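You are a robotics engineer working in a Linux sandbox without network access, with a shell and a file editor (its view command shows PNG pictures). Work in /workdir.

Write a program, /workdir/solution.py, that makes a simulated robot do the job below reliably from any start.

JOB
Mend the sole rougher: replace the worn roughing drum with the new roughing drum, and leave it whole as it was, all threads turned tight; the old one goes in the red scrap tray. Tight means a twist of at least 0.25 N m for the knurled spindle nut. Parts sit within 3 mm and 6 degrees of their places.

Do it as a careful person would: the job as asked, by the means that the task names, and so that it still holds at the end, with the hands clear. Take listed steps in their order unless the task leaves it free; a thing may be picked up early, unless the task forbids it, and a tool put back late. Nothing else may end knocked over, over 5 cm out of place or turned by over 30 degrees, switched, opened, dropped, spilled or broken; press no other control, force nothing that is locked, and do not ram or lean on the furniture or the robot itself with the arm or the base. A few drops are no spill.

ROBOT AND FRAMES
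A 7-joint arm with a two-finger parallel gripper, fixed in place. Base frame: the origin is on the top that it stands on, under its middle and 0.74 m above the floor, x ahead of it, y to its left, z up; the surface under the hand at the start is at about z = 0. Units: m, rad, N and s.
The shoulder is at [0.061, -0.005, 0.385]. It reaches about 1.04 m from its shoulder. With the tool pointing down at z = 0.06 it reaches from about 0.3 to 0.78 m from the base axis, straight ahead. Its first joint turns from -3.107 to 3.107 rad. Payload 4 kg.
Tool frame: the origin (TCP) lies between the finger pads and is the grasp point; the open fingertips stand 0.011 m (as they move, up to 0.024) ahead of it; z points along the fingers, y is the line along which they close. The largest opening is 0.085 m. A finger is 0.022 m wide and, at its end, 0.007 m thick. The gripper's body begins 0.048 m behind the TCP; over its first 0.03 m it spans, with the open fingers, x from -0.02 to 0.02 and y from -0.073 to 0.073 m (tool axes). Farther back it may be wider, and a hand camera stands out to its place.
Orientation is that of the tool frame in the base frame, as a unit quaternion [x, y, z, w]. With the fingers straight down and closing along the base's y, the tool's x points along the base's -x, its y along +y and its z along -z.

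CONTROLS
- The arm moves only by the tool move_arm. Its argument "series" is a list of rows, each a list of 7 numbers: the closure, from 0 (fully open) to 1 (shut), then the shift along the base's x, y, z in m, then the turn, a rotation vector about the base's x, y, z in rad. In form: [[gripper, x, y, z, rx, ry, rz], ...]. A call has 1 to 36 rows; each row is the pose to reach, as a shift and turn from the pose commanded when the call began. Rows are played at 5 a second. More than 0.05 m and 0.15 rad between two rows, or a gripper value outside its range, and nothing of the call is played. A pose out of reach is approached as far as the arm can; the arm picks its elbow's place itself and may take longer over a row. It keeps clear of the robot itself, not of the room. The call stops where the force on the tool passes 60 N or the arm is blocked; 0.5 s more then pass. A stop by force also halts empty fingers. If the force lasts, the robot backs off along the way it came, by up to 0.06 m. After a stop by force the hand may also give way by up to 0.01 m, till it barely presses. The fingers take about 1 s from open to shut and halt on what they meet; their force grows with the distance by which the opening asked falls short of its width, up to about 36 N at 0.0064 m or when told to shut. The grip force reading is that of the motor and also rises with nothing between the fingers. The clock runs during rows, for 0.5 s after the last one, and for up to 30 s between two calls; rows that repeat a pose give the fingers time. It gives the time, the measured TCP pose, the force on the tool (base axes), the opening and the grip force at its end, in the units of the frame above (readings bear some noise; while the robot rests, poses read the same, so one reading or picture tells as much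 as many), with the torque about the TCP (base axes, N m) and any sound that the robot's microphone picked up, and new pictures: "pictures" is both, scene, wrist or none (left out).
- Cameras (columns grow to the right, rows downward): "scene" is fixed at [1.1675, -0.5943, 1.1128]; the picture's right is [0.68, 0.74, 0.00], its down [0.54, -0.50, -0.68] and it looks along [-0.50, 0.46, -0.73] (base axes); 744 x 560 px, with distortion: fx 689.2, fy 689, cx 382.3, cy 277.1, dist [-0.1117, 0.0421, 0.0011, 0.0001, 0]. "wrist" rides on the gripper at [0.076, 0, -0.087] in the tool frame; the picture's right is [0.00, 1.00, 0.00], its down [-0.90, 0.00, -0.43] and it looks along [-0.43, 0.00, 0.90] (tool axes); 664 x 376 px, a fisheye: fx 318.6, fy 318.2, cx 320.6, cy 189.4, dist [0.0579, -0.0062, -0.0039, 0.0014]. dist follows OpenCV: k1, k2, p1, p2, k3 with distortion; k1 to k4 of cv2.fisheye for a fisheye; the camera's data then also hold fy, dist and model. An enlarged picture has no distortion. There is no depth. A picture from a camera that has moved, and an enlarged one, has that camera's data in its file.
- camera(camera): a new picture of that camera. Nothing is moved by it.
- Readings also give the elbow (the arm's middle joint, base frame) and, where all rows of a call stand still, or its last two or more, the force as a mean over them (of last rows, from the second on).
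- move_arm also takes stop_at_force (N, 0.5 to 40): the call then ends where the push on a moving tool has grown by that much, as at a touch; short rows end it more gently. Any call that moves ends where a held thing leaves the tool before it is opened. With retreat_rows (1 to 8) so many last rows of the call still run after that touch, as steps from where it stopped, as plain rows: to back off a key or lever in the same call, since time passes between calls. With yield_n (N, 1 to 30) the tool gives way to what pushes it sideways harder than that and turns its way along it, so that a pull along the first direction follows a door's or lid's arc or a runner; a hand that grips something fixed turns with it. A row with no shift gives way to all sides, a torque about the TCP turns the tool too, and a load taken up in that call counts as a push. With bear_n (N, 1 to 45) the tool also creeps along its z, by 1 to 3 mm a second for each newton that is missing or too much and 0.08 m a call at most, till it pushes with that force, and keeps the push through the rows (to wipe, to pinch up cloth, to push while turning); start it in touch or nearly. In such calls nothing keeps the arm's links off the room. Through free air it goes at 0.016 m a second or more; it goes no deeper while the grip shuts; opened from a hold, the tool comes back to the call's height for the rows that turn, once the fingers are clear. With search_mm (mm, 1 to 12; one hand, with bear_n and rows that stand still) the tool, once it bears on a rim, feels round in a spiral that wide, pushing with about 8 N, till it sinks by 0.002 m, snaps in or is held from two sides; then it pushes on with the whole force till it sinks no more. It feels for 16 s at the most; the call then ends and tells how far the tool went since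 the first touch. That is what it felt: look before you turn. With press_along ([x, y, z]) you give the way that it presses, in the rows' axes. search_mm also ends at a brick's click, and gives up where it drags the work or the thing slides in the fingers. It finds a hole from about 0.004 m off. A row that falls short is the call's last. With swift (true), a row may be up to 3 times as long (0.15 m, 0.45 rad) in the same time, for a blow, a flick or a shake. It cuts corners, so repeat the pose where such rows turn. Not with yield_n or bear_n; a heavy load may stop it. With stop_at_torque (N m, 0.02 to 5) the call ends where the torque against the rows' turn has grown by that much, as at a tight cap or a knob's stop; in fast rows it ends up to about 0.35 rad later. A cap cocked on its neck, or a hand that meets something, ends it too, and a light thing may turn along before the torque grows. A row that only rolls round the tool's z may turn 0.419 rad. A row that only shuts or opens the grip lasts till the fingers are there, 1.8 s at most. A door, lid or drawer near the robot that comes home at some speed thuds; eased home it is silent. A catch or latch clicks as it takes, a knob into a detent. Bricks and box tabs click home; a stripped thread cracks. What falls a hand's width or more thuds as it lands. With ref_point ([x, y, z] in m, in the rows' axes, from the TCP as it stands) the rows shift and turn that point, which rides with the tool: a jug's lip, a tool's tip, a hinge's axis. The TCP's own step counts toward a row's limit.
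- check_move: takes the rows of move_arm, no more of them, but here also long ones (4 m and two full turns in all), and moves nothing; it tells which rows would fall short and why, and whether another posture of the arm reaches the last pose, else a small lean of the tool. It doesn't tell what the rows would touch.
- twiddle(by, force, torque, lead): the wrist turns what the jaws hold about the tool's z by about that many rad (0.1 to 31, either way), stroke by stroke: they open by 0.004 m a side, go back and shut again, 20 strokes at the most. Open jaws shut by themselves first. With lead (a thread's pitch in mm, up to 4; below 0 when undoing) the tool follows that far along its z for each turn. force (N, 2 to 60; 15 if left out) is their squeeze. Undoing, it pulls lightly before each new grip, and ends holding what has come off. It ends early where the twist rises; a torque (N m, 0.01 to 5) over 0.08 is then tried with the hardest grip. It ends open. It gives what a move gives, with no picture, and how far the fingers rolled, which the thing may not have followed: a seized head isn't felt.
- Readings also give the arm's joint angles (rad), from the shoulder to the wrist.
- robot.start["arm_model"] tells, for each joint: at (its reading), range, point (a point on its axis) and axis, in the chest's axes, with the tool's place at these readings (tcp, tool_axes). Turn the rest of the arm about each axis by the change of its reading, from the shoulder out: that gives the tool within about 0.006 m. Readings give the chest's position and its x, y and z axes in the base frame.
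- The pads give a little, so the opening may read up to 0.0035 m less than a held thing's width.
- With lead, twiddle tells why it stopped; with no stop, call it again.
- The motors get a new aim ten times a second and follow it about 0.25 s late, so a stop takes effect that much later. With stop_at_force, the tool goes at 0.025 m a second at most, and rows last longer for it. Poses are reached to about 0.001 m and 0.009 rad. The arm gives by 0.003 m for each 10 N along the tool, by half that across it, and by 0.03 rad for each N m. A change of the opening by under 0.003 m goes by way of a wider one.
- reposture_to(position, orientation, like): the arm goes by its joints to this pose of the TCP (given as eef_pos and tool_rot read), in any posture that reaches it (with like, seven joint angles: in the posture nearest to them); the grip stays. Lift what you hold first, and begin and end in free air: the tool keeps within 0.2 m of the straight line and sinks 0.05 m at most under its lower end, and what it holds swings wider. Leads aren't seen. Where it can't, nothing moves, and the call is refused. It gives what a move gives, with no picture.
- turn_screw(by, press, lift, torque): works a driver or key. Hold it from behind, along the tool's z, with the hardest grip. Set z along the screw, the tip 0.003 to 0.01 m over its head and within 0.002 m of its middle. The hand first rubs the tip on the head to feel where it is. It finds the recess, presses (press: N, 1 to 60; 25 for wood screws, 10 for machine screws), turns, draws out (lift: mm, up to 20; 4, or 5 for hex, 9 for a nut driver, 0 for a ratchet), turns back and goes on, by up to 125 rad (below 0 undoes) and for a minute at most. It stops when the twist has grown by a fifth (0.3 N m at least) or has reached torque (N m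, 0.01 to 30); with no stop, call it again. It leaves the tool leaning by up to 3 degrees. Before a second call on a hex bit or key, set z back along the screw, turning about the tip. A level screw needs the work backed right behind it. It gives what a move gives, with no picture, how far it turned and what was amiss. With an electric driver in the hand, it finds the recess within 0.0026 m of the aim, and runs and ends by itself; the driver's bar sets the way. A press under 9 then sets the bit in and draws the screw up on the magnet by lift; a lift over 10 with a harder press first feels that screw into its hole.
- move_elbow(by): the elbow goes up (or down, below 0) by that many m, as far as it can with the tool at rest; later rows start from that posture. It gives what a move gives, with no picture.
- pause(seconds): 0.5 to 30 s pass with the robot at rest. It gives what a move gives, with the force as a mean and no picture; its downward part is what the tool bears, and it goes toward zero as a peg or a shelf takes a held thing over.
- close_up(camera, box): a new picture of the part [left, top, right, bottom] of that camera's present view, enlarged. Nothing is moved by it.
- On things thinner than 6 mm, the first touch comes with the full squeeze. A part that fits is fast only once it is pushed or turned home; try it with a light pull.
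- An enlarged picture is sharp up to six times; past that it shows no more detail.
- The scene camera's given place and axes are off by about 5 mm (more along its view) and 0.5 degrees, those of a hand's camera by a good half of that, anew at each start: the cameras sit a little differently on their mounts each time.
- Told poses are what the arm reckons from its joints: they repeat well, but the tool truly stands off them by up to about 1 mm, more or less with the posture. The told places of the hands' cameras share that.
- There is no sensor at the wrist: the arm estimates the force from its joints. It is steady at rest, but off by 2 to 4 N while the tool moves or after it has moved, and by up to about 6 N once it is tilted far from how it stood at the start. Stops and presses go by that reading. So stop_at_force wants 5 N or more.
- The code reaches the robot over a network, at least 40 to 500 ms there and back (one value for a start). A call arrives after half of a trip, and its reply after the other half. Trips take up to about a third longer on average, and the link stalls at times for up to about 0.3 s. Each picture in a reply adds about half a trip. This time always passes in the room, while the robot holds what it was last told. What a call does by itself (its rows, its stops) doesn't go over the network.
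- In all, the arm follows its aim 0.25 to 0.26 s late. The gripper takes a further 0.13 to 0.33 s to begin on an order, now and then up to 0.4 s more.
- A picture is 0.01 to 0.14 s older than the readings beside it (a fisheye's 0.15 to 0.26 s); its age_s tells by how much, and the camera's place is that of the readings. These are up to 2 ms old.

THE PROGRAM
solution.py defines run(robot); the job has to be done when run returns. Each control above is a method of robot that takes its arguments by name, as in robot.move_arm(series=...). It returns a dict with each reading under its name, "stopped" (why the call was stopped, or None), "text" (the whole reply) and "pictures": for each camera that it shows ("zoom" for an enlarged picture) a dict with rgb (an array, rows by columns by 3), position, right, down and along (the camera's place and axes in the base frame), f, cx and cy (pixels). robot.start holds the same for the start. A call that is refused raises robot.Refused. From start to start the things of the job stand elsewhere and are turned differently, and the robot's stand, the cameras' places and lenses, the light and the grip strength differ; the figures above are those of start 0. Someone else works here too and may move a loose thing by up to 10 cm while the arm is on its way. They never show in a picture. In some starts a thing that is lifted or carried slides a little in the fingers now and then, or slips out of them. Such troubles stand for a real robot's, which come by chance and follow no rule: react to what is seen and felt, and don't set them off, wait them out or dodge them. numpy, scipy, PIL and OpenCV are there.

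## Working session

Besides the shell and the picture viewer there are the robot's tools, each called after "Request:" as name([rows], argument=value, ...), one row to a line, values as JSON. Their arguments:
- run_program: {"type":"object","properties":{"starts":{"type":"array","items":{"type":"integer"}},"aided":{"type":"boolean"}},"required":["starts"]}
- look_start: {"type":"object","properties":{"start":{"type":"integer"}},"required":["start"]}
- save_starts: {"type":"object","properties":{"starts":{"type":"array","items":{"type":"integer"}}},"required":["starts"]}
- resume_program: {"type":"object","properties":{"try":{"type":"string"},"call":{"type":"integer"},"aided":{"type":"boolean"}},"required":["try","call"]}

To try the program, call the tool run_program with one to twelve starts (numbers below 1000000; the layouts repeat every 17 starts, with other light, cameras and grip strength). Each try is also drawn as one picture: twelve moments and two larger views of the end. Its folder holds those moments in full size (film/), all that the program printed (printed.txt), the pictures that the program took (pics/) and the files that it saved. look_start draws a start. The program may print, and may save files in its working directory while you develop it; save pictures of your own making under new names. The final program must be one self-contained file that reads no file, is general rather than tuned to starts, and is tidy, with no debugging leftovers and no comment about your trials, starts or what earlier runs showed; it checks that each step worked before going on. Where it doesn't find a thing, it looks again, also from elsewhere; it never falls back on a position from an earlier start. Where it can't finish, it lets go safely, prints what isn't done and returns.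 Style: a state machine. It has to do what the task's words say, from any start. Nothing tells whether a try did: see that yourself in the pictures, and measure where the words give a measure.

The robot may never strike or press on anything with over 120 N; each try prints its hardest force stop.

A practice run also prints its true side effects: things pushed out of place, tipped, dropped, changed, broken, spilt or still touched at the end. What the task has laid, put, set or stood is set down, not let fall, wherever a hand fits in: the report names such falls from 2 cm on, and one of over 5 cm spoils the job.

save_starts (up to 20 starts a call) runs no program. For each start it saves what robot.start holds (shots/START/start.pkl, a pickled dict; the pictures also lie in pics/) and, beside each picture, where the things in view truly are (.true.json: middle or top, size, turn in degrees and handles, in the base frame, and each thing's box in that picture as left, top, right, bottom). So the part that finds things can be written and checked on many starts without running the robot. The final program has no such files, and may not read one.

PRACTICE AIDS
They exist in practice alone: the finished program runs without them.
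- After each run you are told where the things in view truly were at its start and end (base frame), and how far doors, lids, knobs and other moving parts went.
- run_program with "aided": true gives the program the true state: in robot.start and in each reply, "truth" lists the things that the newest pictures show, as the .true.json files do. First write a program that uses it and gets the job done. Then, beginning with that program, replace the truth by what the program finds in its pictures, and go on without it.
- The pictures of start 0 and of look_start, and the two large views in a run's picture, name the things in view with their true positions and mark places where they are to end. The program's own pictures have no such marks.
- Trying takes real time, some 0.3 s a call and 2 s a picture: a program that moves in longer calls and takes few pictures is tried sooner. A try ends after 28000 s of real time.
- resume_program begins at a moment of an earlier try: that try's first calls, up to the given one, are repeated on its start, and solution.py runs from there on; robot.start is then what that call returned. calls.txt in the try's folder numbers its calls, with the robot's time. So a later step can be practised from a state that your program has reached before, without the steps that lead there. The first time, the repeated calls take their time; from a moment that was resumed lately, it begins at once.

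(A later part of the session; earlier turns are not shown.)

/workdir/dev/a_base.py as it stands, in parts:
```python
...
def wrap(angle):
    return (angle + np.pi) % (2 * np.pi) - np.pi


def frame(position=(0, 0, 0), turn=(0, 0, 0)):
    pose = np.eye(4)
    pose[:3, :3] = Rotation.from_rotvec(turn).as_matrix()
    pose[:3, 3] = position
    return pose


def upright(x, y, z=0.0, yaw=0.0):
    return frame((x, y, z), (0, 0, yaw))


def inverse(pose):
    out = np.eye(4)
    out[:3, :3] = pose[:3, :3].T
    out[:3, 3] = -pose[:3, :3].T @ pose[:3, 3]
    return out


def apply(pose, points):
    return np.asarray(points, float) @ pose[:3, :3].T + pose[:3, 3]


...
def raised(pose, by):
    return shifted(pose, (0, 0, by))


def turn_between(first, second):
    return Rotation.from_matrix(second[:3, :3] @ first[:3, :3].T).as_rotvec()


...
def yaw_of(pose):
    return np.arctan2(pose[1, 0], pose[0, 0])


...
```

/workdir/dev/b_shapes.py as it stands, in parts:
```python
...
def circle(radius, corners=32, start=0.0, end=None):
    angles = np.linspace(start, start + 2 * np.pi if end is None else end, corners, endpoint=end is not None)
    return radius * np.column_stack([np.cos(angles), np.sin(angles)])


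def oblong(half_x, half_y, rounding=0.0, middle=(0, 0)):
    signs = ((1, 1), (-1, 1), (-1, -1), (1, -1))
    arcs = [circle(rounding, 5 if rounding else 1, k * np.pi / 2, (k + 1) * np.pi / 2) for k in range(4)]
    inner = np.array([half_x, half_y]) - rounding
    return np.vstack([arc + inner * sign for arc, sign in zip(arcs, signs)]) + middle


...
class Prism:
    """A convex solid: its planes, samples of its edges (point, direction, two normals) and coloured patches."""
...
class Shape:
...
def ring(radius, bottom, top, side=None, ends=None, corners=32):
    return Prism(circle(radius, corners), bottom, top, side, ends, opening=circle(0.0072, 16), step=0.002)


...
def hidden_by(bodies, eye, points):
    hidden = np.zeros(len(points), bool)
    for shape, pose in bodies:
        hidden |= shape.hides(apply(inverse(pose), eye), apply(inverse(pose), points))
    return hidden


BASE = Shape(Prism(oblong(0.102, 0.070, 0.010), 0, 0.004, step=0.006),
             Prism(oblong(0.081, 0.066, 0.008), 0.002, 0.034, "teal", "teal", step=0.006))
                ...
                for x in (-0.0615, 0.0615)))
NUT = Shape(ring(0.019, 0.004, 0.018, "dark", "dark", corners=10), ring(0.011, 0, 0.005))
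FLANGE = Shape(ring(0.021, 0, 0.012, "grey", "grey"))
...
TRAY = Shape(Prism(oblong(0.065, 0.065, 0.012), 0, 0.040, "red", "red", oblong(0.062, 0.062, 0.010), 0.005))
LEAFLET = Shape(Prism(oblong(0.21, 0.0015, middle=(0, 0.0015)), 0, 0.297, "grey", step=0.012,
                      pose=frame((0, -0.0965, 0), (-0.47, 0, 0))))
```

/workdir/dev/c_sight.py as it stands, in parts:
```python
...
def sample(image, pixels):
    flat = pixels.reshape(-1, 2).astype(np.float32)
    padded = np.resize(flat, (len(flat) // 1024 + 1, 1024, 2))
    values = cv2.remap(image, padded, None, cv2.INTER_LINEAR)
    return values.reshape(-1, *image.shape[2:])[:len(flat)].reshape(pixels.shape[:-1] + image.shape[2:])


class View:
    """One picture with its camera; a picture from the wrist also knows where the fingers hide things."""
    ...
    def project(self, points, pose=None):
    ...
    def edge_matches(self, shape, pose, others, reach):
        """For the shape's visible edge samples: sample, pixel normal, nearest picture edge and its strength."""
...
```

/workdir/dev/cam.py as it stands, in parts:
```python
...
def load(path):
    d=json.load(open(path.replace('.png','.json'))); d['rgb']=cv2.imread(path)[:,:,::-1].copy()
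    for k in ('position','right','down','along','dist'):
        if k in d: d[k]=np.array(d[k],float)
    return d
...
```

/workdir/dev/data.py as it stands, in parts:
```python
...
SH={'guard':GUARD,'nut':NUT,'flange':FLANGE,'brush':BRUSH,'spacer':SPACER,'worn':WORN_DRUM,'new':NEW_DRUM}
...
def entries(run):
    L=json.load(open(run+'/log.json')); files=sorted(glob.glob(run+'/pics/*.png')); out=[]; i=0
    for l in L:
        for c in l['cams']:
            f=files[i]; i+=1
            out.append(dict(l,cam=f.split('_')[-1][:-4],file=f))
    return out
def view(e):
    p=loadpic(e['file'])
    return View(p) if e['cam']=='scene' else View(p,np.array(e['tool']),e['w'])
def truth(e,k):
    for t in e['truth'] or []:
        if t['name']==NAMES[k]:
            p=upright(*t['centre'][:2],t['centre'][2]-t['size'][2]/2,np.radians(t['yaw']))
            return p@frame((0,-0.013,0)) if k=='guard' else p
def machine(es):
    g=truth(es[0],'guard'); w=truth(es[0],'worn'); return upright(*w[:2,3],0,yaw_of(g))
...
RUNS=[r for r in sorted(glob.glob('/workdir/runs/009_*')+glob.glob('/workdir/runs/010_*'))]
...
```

View /tmp/m.png

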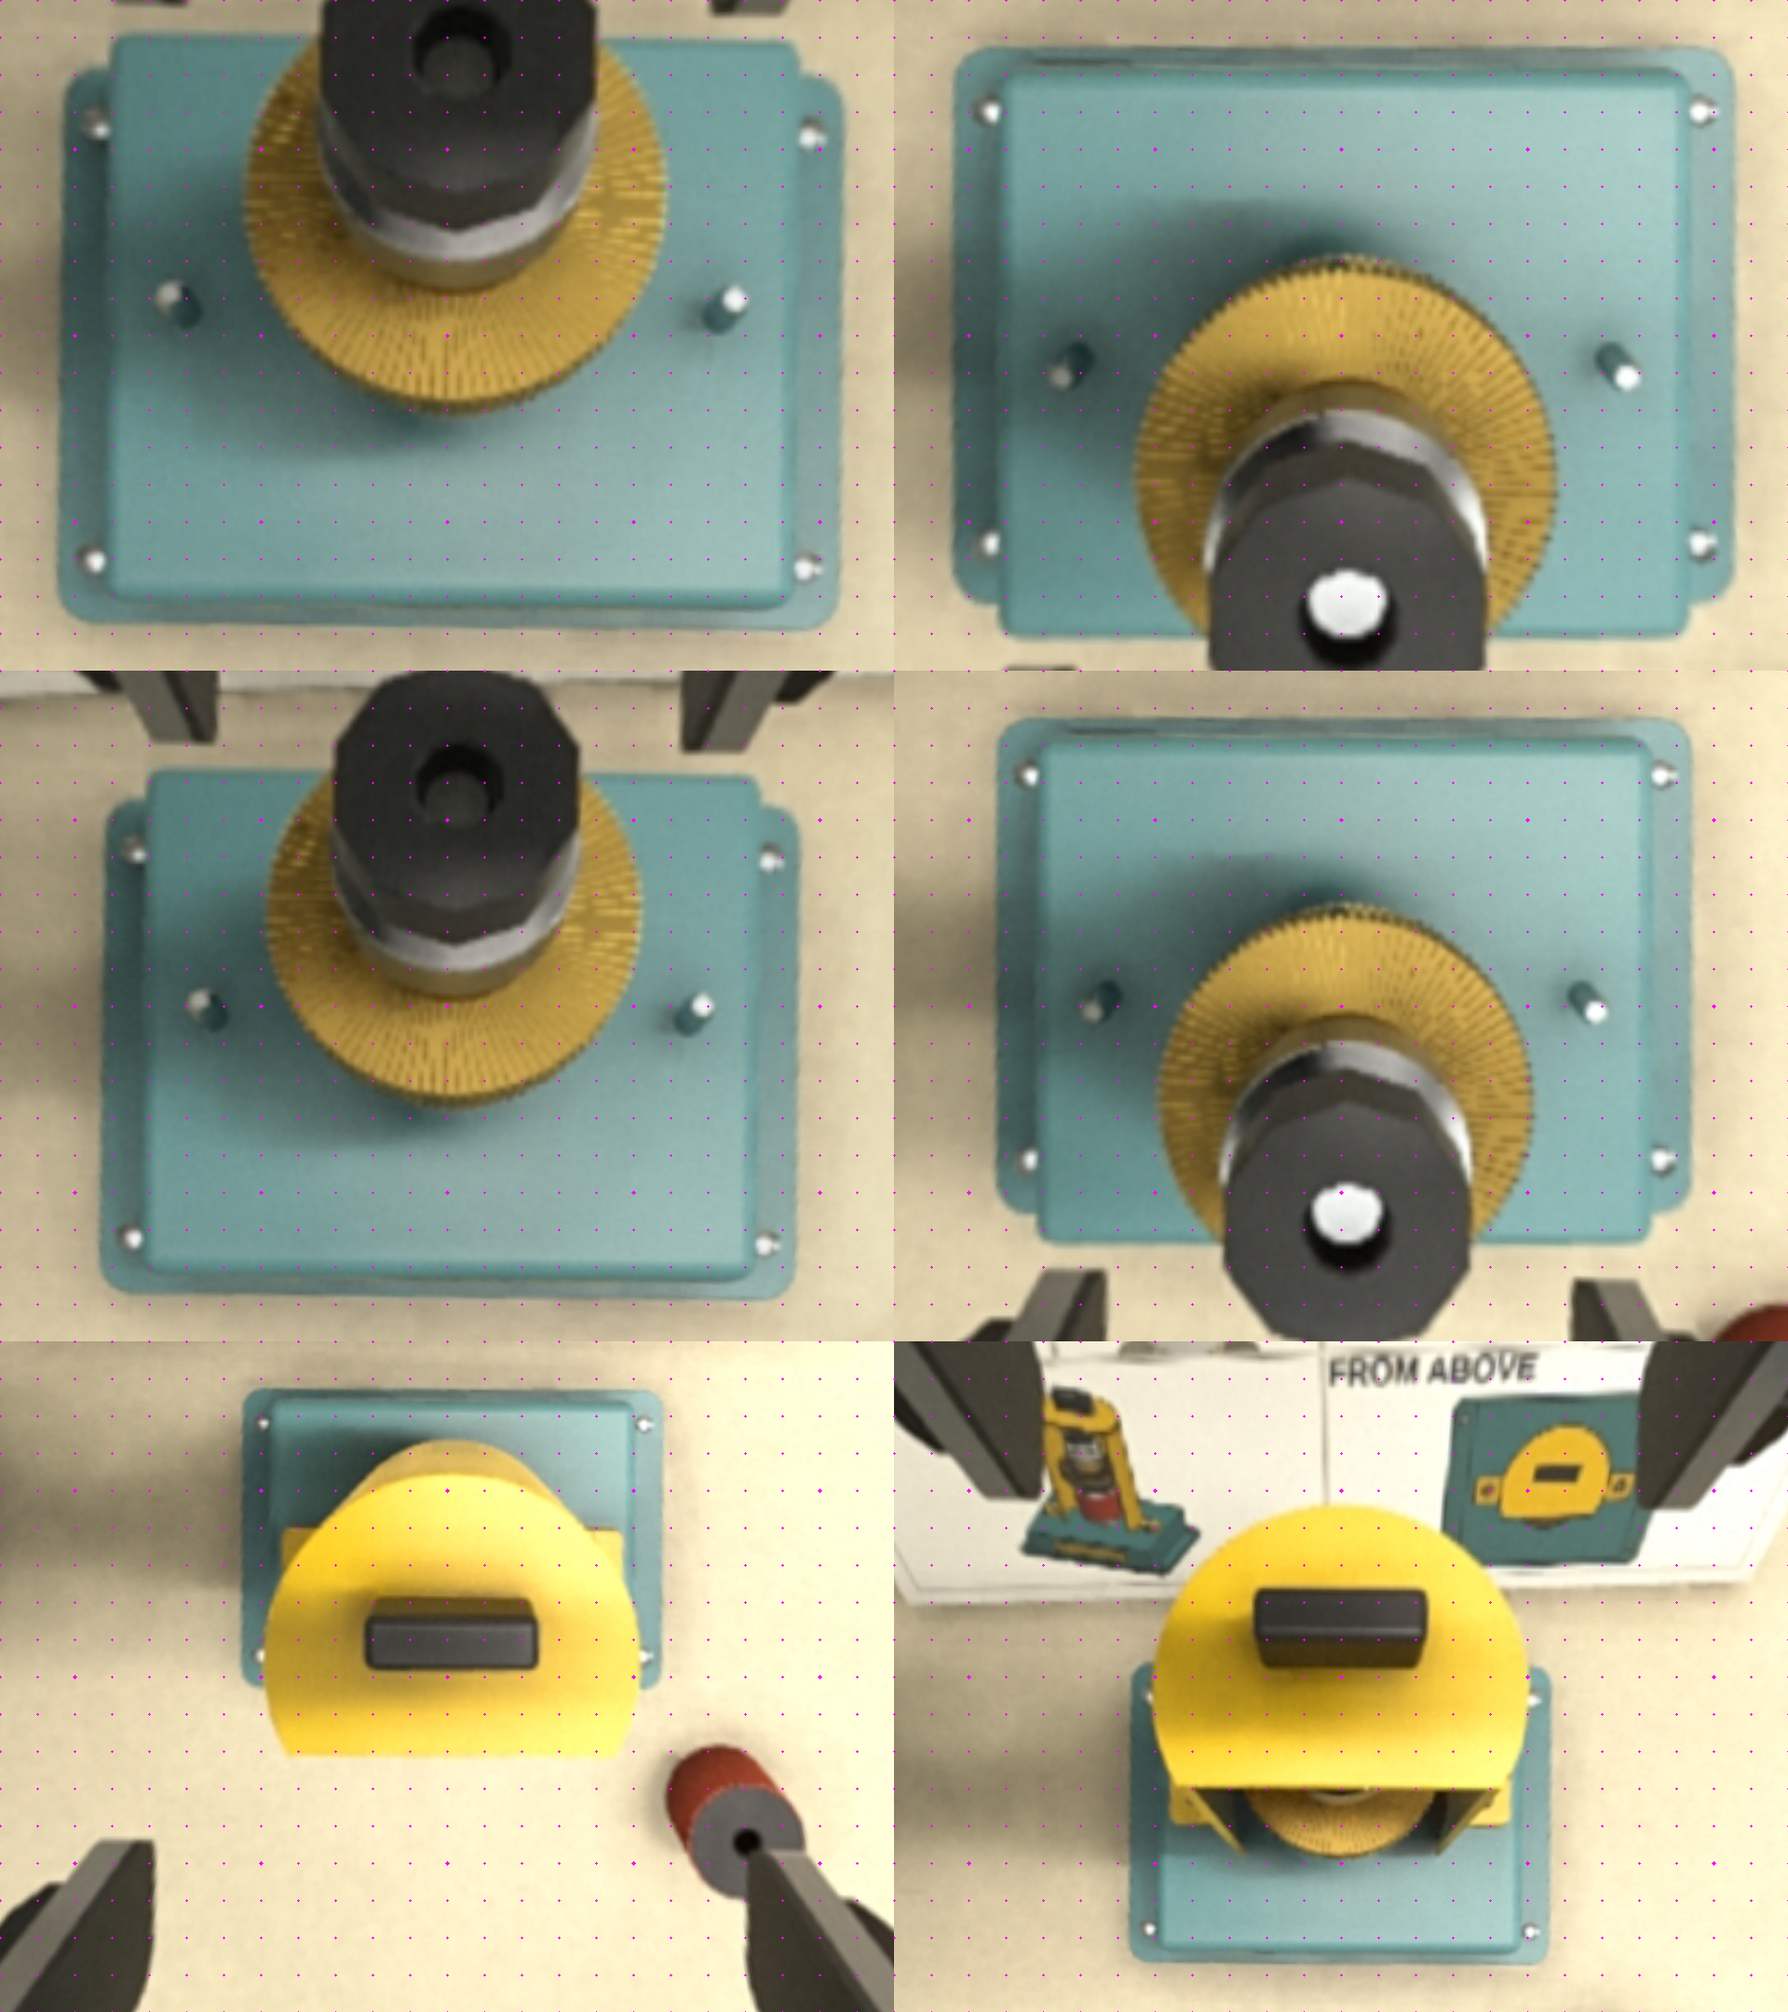

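```bash
cd /workdir && cat > /tmp/t3.py <<'E'
exec(open('/workdir/dev/data.py').read())
from scipy.optimize import minimize
def base(p):
    p=np.array(p)/1e3
    return Shape(Prism(oblong(p[0],p[1],p[2]),0,p[3],step=.006),Prism(oblong(p[4],p[5],p[6]),.002,p[7],step=.006))
def guard(p):
    p=np.array(p)/1e3; a=np.arcsin(p[1]/p[0])
    return Shape(Prism(circle(p[0],24,-a,np.pi+a),0,p[2],step=.004),Prism(oblong(p[3],p[4],.002,(0,p[5])),.125,p[6]),
      *(Prism(oblong(p[7],p[8],.003,(x*p[9],0)),0,p[10],opening=circle(p[11],12)+(x*p[12],0)) for x in (-1,1)))
pb=[105,75,10,4,83,68,6,33]; pg=[50.5,25.3,128,21,7,11,146,14.5,12,62,5,5,62]
def sup(v,s,p,o):
    pts,n,f,m=v.edge_matches(s,p,o,2); miss=((v.project(apply(p,pts))-f)*n).sum(1); return np.minimum(2.5*m,1)*np.exp(-miss**2)
D=[]
for run in RUNS:
    es=entries(run); D.append((run,machine(es),[view(e) for e in es if e['tag'] in('survey','look guard')][:6],[view(e) for e in es if e['tag']=='nut' and e['cam']=='wrist']))
stack=Shape(ring(.036,.092,.104),ring(.022,.1,.146))
def coord(f,p,steps):
    p=list(p)
    for st in steps:
        for k in range(len(p)):
            xs=np.array([-2,-1,0,1,2])*st; ys=[]
            for x in xs: q=list(p); q[k]+=x; ys.append(f(q))
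            a,b,c=np.polyfit(xs,ys,2); p[k]+=float(np.clip(-b/2/a,-2*st,2*st)) if a<0 else xs[np.argmax(ys)]
    return p
for it in range(3):
    B,G=base(pb),guard(pg); M=Shape(*B.prisms)
    import copy
    for P in G.prisms:
        Q=copy.deepcopy(P); Q.offsets=Q.offsets+Q.normals[:,2]*.034; Q.edges[:,0,2]+=.034; M=Shape(*M.prisms,Q)
    ms=[]
    for run,m,sv,nv in D:
        for v in sv+nv: v.pose=v.told
        p,s,mt=fit(M,m,sv,[.003,.003,.0003,0,0,.05],[],[.003]*3+[.006]*3,(10,8,6,4,3,2,2))
        for v in sv+nv: v.pose=v.told@mt
        ms.append(p)
        print(run[-11:],(inverse(m)@p)[:3,3]*1e3,np.degrees(wrap(yaw_of(p)-yaw_of(m))).round(2),s.round(2),mt[:3,3]*1e3,np.degrees(turn_between(np.eye(4),mt)),np.array([sup(v,M,p,[]).mean() for v in sv]))
    def fb(q):
        B=base(q); return np.concatenate([sup(v,B,p,[(G,raised(p,.034))]) for (r,m,sv,nv),p in zip(D,ms) for v in sv[1:5]]+[sup(v,B,p,[(stack,p)]) for (r,m,sv,nv),p in zip(D,ms) for v in nv]).mean()
    def fg(q):
        G=guard(q); return np.concatenate([sup(v,G,raised(p,.034),[]) for (r,m,sv,nv),p in zip(D,ms) for v in sv[1:]]).mean()
    if it<2:
        pb=coord(fb,pb,(.4,)); pg=coord(fg,pg,(.4,)); print(np.array(pb),fb(pb),np.array(pg),fg(pg))
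E
time python3 /tmp/t3.py
```

```text
/009_start0 [0.69 0.29 0.02] 0.1 0.61 [2.71 2.45 4.02] [ 0.38  0.27 -0.05] [0.67 0.58 0.64 0.53 0.65 0.62]
/009_start3 [ 0.04 -0.13  0.04] -0.39 0.61 [1.64 6.04 7.02] [ 0.35 -0.2  -0.08] [0.6  0.59 0.61 0.63 0.66 0.57]
/009_start8 [-0.89 -0.74 -0.01] -0.4 0.6 [-1.04  4.37  0.66] [0.26 0.13 0.12] [0.63 0.56 0.56 0.64 0.57 0.63]
/010_start1 [ 0.42  0.26 -0.  ] -0.31 0.63 [-0.67  4.87  2.55] [0.32 0.09 0.02] [0.63 0.61 0.62 0.63 0.61 0.68]
010_start11 [0.05 0.02 0.01] -0.09 0.61 [-0.35  4.29  3.51] [ 0.26  0.01 -0.08] [0.71 0.6  0.66 0.6  0.47 0.62]
010_start12 [-0.55  0.4   0.05] -0.0 0.62 [-1.78  2.08  6.44] [ 0.44 -0.01 -0.13] [0.68 0.61 0.58 0.63 0.68 0.57]
010_start15 [-0.02  1.03  0.06] 0.06 0.56 [1.4  2.15 7.55] [ 0.16  0.27 -0.12] [0.66 0.57 0.56 0.43 0.6  0.55]
/010_start2 [-0.21  0.58 -0.  ] -0.17 0.59 [-0.31  6.71  2.63] [ 0.13 -0.02  0.05] [0.55 0.61 0.56 0.57 0.58 0.67]
/010_start4 [ 0.4  -0.    0.04] -0.51 0.61 [1.15 3.93 5.91] [0.27 0.15 0.12] [0.65 0.61 0.62 0.53 0.63 0.62]
/010_start5 [-0.13  0.52 -0.01] -0.01 0.59 [-4.    4.86  1.14] [0.11 0.06 0.12] [0.62 0.57 0.58 0.58 0.53 0.66]
/010_start9 [-0.19 -0.   -0.04] 0.0 0.58 [-2.21  2.66 -2.66] [ 0.22 -0.26 -0.07] [0.62 0.59 0.53 0.55 0.55 0.64]
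[104.8   74.2    9.63   4.14  83.01  68.8    6.4   32.2 ] 0.5816607812101738 [ 50.68  25.49 127.62  20.93   6.69  11.8  145.65  13.7   11.44  62.17   5.8    5.62  62.71] 0.6549068302373843
/009_start0 [0.78 0.05 0.01] 0.31 0.69 [2.71 2.15 3.89] [ 0.3   0.32 -0.16] [0.74 0.67 0.74 0.68 0.65 0.66]
/009_start3 [ 0.14 -0.33  0.04] -0.47 0.67 [1.91 5.37 7.2 ] [ 0.22 -0.26 -0.07] [0.61 0.59 0.71 0.75 0.74 0.58]
/009_start8 [-0.9  -0.91 -0.01] -0.33 0.66 [-1.13  3.5   0.63] [0.09 0.17 0.08] [0.7  0.63 0.59 0.74 0.58 0.71]
/010_start1 [ 0.34 -0.   -0.  ] -0.2 0.69 [-0.92  4.12  2.56] [0.17 0.13 0.04] [0.72 0.68 0.74 0.74 0.66 0.63]
010_start11 [ 0.08 -0.11  0.02] -0.02 0.66 [-0.61  3.37  3.17] [ 0.04  0.08 -0.06] [0.68 0.69 0.75 0.71 0.42 0.72]
010_start12 [-0.59  0.4   0.05] 0.08 0.69 [-2.03  1.51  6.24] [ 0.3   0.05 -0.18] [0.73 0.7  0.69 0.68 0.7  0.67]
010_start15 [0.2  0.78 0.06] 0.04 0.62 [1.47 0.85 7.05] [-0.1   0.21 -0.09] [0.66 0.59 0.63 0.61 0.62 0.59]
/010_start2 [-0.14  0.67  0.01] -0.19 0.65 [-0.39  4.75  2.95] [-0.17 -0.    0.11] [0.69 0.71 0.67 0.51 0.64 0.67]
/010_start4 [ 0.45 -0.03  0.04] -0.55 0.68 [1.13 3.44 5.56] [0.15 0.15 0.12] [0.69 0.6  0.69 0.64 0.69 0.76]
/010_start5 [-0.08  0.52  0.  ] 0.04 0.64 [-3.97  2.86  1.73] [-0.19  0.06  0.13] [0.73 0.65 0.5  0.75 0.61 0.62]
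/010_start9 [-0.2  -0.25 -0.04] -0.02 0.62 [-2.46  1.64 -2.82] [ 0.04 -0.23 -0.03] [0.63 0.63 0.66 0.59 0.59 0.58]
[104.71  74.09   9.86   4.27  83.11  69.14   5.75  31.57] 0.6108577578542843 [ 50.82  25.39 127.33  20.92   6.58  11.78 145.71  13.56  11.28  62.11   6.6    5.42  62.64] 0.6843034541416702
/009_start0 [ 0.78 -0.02  0.02] 0.3 0.7 [2.73 1.92 3.88] [ 0.26  0.33 -0.17] [0.75 0.68 0.76 0.71 0.66 0.65]
/009_start3 [ 0.15 -0.35  0.04] -0.49 0.68 [1.78 5.15 7.06] [ 0.18 -0.25 -0.03] [0.62 0.6  0.71 0.77 0.75 0.6 ]
/009_start8 [-0.95 -0.99 -0.01] -0.21 0.67 [-1.07  3.31  0.44] [0.05 0.17 0.08] [0.72 0.65 0.59 0.74 0.57 0.76]
/010_start1 [ 0.35 -0.04 -0.  ] -0.12 0.71 [-0.75  3.96  2.59] [0.15 0.11 0.01] [0.75 0.7  0.75 0.75 0.68 0.66]
010_start11 [ 0.05 -0.12  0.02] 0.08 0.67 [-0.67  3.02  3.11] [-0.02  0.1  -0.1 ] [0.67 0.72 0.78 0.69 0.41 0.75]
010_start12 [-0.65  0.4   0.05] 0.07 0.7 [-2.19  1.29  6.28] [ 0.26  0.09 -0.2 ] [0.73 0.71 0.69 0.68 0.7  0.7 ]
010_start15 [0.09 0.82 0.06] 0.08 0.64 [1.4  0.94 7.34] [-0.08  0.25 -0.16] [0.67 0.61 0.63 0.55 0.66 0.68]
/010_start2 [-0.14  0.59  0.01] -0.14 0.66 [-0.48  4.51  3.03] [-0.22  0.02  0.09] [0.71 0.74 0.69 0.53 0.63 0.68]
/010_start4 [ 0.47 -0.08  0.04] -0.57 0.69 [1.14 3.18 5.53] [0.1  0.13 0.13] [0.72 0.62 0.7  0.62 0.71 0.78]
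/010_start5 [-0.06  0.48  0.  ] 0.05 0.66 [-3.83  2.68  1.72] [-0.21  0.02  0.15] [0.74 0.67 0.51 0.76 0.63 0.63]
/010_start9 [-0.16 -0.26 -0.04] -0.02 0.64 [-2.22  1.38 -2.93] [-0.01 -0.28  0.01] [0.65 0.66 0.7  0.59 0.59 0.63]
real	0m21.102s
user	0m20.175s
sys	0m0.911s
```

```bash
cd /workdir && python3 - <<'E'
import re
s=open('dev/b_shapes.py').read()
i=s.index('BASE = Shape'); j=s.index('NUT = Shape')
s=s[:i]+'''BASE = Shape(Prism(oblong(0.1048, 0.0743, 0.010), 0, 0.004, step=0.006),
             Prism(oblong(0.0831, 0.069, 0.006), 0.002, 0.032, "teal", "teal", step=0.006))
GUARD = Shape(Prism(circle(0.0508, 24, -np.pi / 6, 7 * np.pi / 6), 0, 0.1275, "yellow", "yellow", step=0.004),
              Prism(oblong(0.021, 0.0067, 0.002, (0, 0.0117)), 0.126, 0.1457),
              *(Prism(oblong(0.0138, 0.0113, 0.003, (x, 0)), 0, 0.006, opening=circle(0.0054, 12) + (x, 0))
                for x in (-0.0623, 0.0623)))
'''+s[j:]
open('dev/b_shapes.py','w').write(s)
E
cat >> dev/data.py <<'E'
def shot(k):
    st=pickle.load(open(f'/workdir/shots/{k}/start.pkl','rb'))
    tr=[]
    for c in ('scene','wrist'):
        d=json.load(open(f'/workdir/shots/{k}/pics/000_{c}.true.json')); tr+=d if isinstance(d,list) else d['things']
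    tool=frame(st['eef_pos'],Rotation.from_quat(st['tool_rot']).as_rotvec())
    return dict(truth=tr),View(st['pictures']['scene']),View(st['pictures']['wrist'],tool,st['opening'])
def other(e,name):
    for t in e['truth'] or []:
        if name in t['name']: return upright(*t.get('top',t.get('centre'))[:2],0,np.radians(t['yaw']))
E
cat > /tmp/t4.py <<'E'
exec(open('/workdir/dev/data.py').read())
from collections import defaultdict
C=defaultdict(list)
def add(v,bodies,tag):
    hsv=cv2.cvtColor(cv2.GaussianBlur(v.image,(0,0),1)/255,cv2.COLOR_RGB2HSV)
    B=[(s,p) for _,s,p in bodies]
    for n,s,p in bodies:
        if not len(s.patches): continue
        P=apply(p,s.patches[:,0]); N=s.patches[:,1]@p[:3,:3].T; e=v.pose[:3,3]-P; ok=((e*N).sum(1)/np.linalg.norm(e,axis=1)>.35)&~hidden_by(B,v.pose[:3,3],P); u=v.project(P); ok&=sample(v.open,u)>.99
        for c in set(s.colours):
            k=ok&(s.colours==c)
            if k.sum()>2:
                rgb=np.median(sample(v.image,u[k]),0); C[tag,n,c].append(cv2.cvtColor(rgb[None,None]/255,cv2.COLOR_RGB2HSV)[0,0])
    m=bodies[0][2]; P=apply(m,np.c_[np.random.uniform(-.3,.3,200),np.random.uniform(-.22,-.09,200),np.zeros(200)]); u=v.project(P); ok=(sample(v.open,u)>.99)&~hidden_by(B,v.pose[:3,3],P)
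    if ok.sum()>40: rgb=np.median(sample(v.image,u[ok]),0); C[tag,'table',''].append(cv2.cvtColor(rgb[None,None]/255,cv2.COLOR_RGB2HSV)[0,0])
def bod(e,m):
    b=[('base',BASE,m)]+[(k,SH[k],truth(e,k)) for k in SH if truth(e,k) is not None]
    return b+[(n,s,other(e,n)) for n,s in (('tray',TRAY),('leaflet',LEAFLET)) if other(e,n) is not None]
for k in range(17):
    e,s,w=shot(k); m=machine([e]); add(s,bod(e,m),'scene'); add(w,bod(e,m),'wrist0')
for run in RUNS:
    es=entries(run); m=machine(es)
    for e in es:
        if e['cam']=='wrist' and e['tag'].split()[0] in('survey','look','left'): add(view(e),bod(e,m),'wrist')
for k in sorted(C):
    a=np.array(C[k]); 
    if k[2]=='red': a[:,0]=(a[:,0]+180)%360-180
    print(*map(str,k),len(a),*[np.percentile(a[:,i],[0,3,50,97,100]) for i in range(3)])
E
time python3 /tmp/t4.py
```

```text
scene base teal 17 [ 53.7   59.29 163.59 190.51 193.72] [0.07 0.1  0.24 0.3  0.3 ] [0.27 0.29 0.38 0.53 0.53]
scene brush yellow 17 [29.82 33.75 42.22 66.89 76.57] [0.22 0.22 0.66 0.77 0.78] [0.12 0.12 0.29 0.42 0.46]
scene guard yellow 17 [36.18 38.71 46.51 55.5  59.53] [0.71 0.72 0.81 0.88 0.9 ] [0.55 0.6  0.78 0.98 0.98]
scene leaflet grey 12 [ 34.07  35.02  40.02 146.3  192.71] [0.04 0.05 0.1  0.19 0.2 ] [0.69 0.7  0.88 0.96 0.96]
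scene new dark 17 [  4.68   5.51  20.5  254.34 279.73] [0.02 0.03 0.12 0.4  0.41] [0.24 0.24 0.31 0.44 0.54]
scene new red 16 [ 9.27  9.51 10.84 34.61 35.34] [0.23 0.26 0.65 0.77 0.78] [0.29 0.32 0.42 0.61 0.61]
scene table  17 [24.58 29.85 39.35 52.95 57.56] [0.09 0.11 0.22 0.38 0.45] [0.62 0.64 0.79 0.87 0.87]
scene tray red 17 [0.96 2.06 4.97 8.69 9.24] [0.56 0.58 0.7  0.8  0.83] [0.43 0.43 0.58 0.79 0.82]
wrist base teal 208 [ 40.46  71.72 175.16 192.42 197.97] [0.07 0.14 0.24 0.38 0.5 ] [0.2  0.3  0.51 0.7  0.75]
wrist brush yellow 115 [36.24 36.82 41.2  46.47 50.4 ] [0.34 0.51 0.62 0.66 0.67] [0.32 0.35 0.49 0.67 0.83]
wrist flange grey 92 [  2.49   8.88  63.66 351.45 358.33] [0.   0.   0.05 0.15 0.32] [0.25 0.34 0.63 1.   1.  ]
wrist guard yellow 148 [26.86 39.74 45.65 51.05 52.13] [0.47 0.6  0.76 0.87 0.88] [0.2  0.26 0.82 1.   1.  ]
wrist leaflet grey 86 [ 9.04 19.94 40.19 78.8  82.49] [0.02 0.03 0.1  0.32 0.39] [0.54 0.61 0.79 0.99 1.  ]
wrist new dark 131 [  3.39  11.43  39.56 340.1  356.94] [0.   0.02 0.07 0.13 0.6 ] [0.14 0.16 0.3  0.42 0.48]
wrist new red 75 [ 7.77  9.21 11.77 13.46 15.14] [0.49 0.61 0.71 0.74 0.76] [0.23 0.25 0.35 0.52 0.62]
wrist nut dark 117 [ 14.74  23.57  60.25 283.37 347.41] [0.   0.01 0.05 0.14 0.29] [0.16 0.17 0.3  0.41 0.47]
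wrist spacer blue 47 [193.09 196.98 212.4  218.26 220.8 ] [0.26 0.33 0.49 0.54 0.56] [0.24 0.24 0.44 0.77 0.84]
wrist table  224 [18.91 30.68 41.92 51.04 55.8 ] [0.14 0.14 0.22 0.25 0.27] [0.53 0.61 0.77 0.99 1.  ]
wrist tray red 142 [-0.59  1.12  4.24 10.24 15.49] [0.38 0.45 0.69 0.79 0.81] [0.25 0.29 0.52 0.77 0.89]
wrist worn dark 62 [  3.2   10.61  97.97 332.89 343.13] [0.   0.02 0.05 0.12 0.17] [0.03 0.13 0.24 0.37 0.43]
wrist0 base teal 17 [ 76.89  80.66 159.72 188.13 191.24] [0.1  0.12 0.19 0.27 0.28] [0.38 0.38 0.52 0.75 0.79]
wrist0 brush yellow 4 [36.56 36.74 41.86 46.1  46.19] [0.56 0.56 0.65 0.69 0.69] [0.26 0.27 0.43 0.64 0.66]
wrist0 guard yellow 15 [44.45 44.46 47.35 54.47 54.72] [0.52 0.52 0.69 0.81 0.83] [0.72 0.76 0.95 1.   1.  ]
wrist0 leaflet grey 8 [ 24.64  24.98  42.02 245.71 296.5 ] [0.   0.01 0.1  0.22 0.24] [0.76 0.77 0.89 1.   1.  ]
wrist0 new dark 15 [  4.72   5.81  25.94 316.43 321.64] [0.02 0.03 0.07 0.23 0.29] [0.26 0.27 0.33 0.53 0.6 ]
wrist0 new red 10 [10.4  10.64 11.86 12.78 12.81] [0.69 0.69 0.73 0.75 0.75] [0.3  0.31 0.38 0.49 0.5 ]
wrist0 table  17 [32.04 33.34 41.19 51.52 52.81] [0.15 0.15 0.21 0.27 0.27] [0.61 0.64 0.89 0.99 1.  ]
wrist0 tray red 15 [ 1.1   1.89  5.67  9.33 10.66] [0.5  0.51 0.67 0.75 0.76] [0.45 0.48 0.61 0.72 0.72]
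real	0m6.428s
user	0m6.263s
sys	0m0.213s
```

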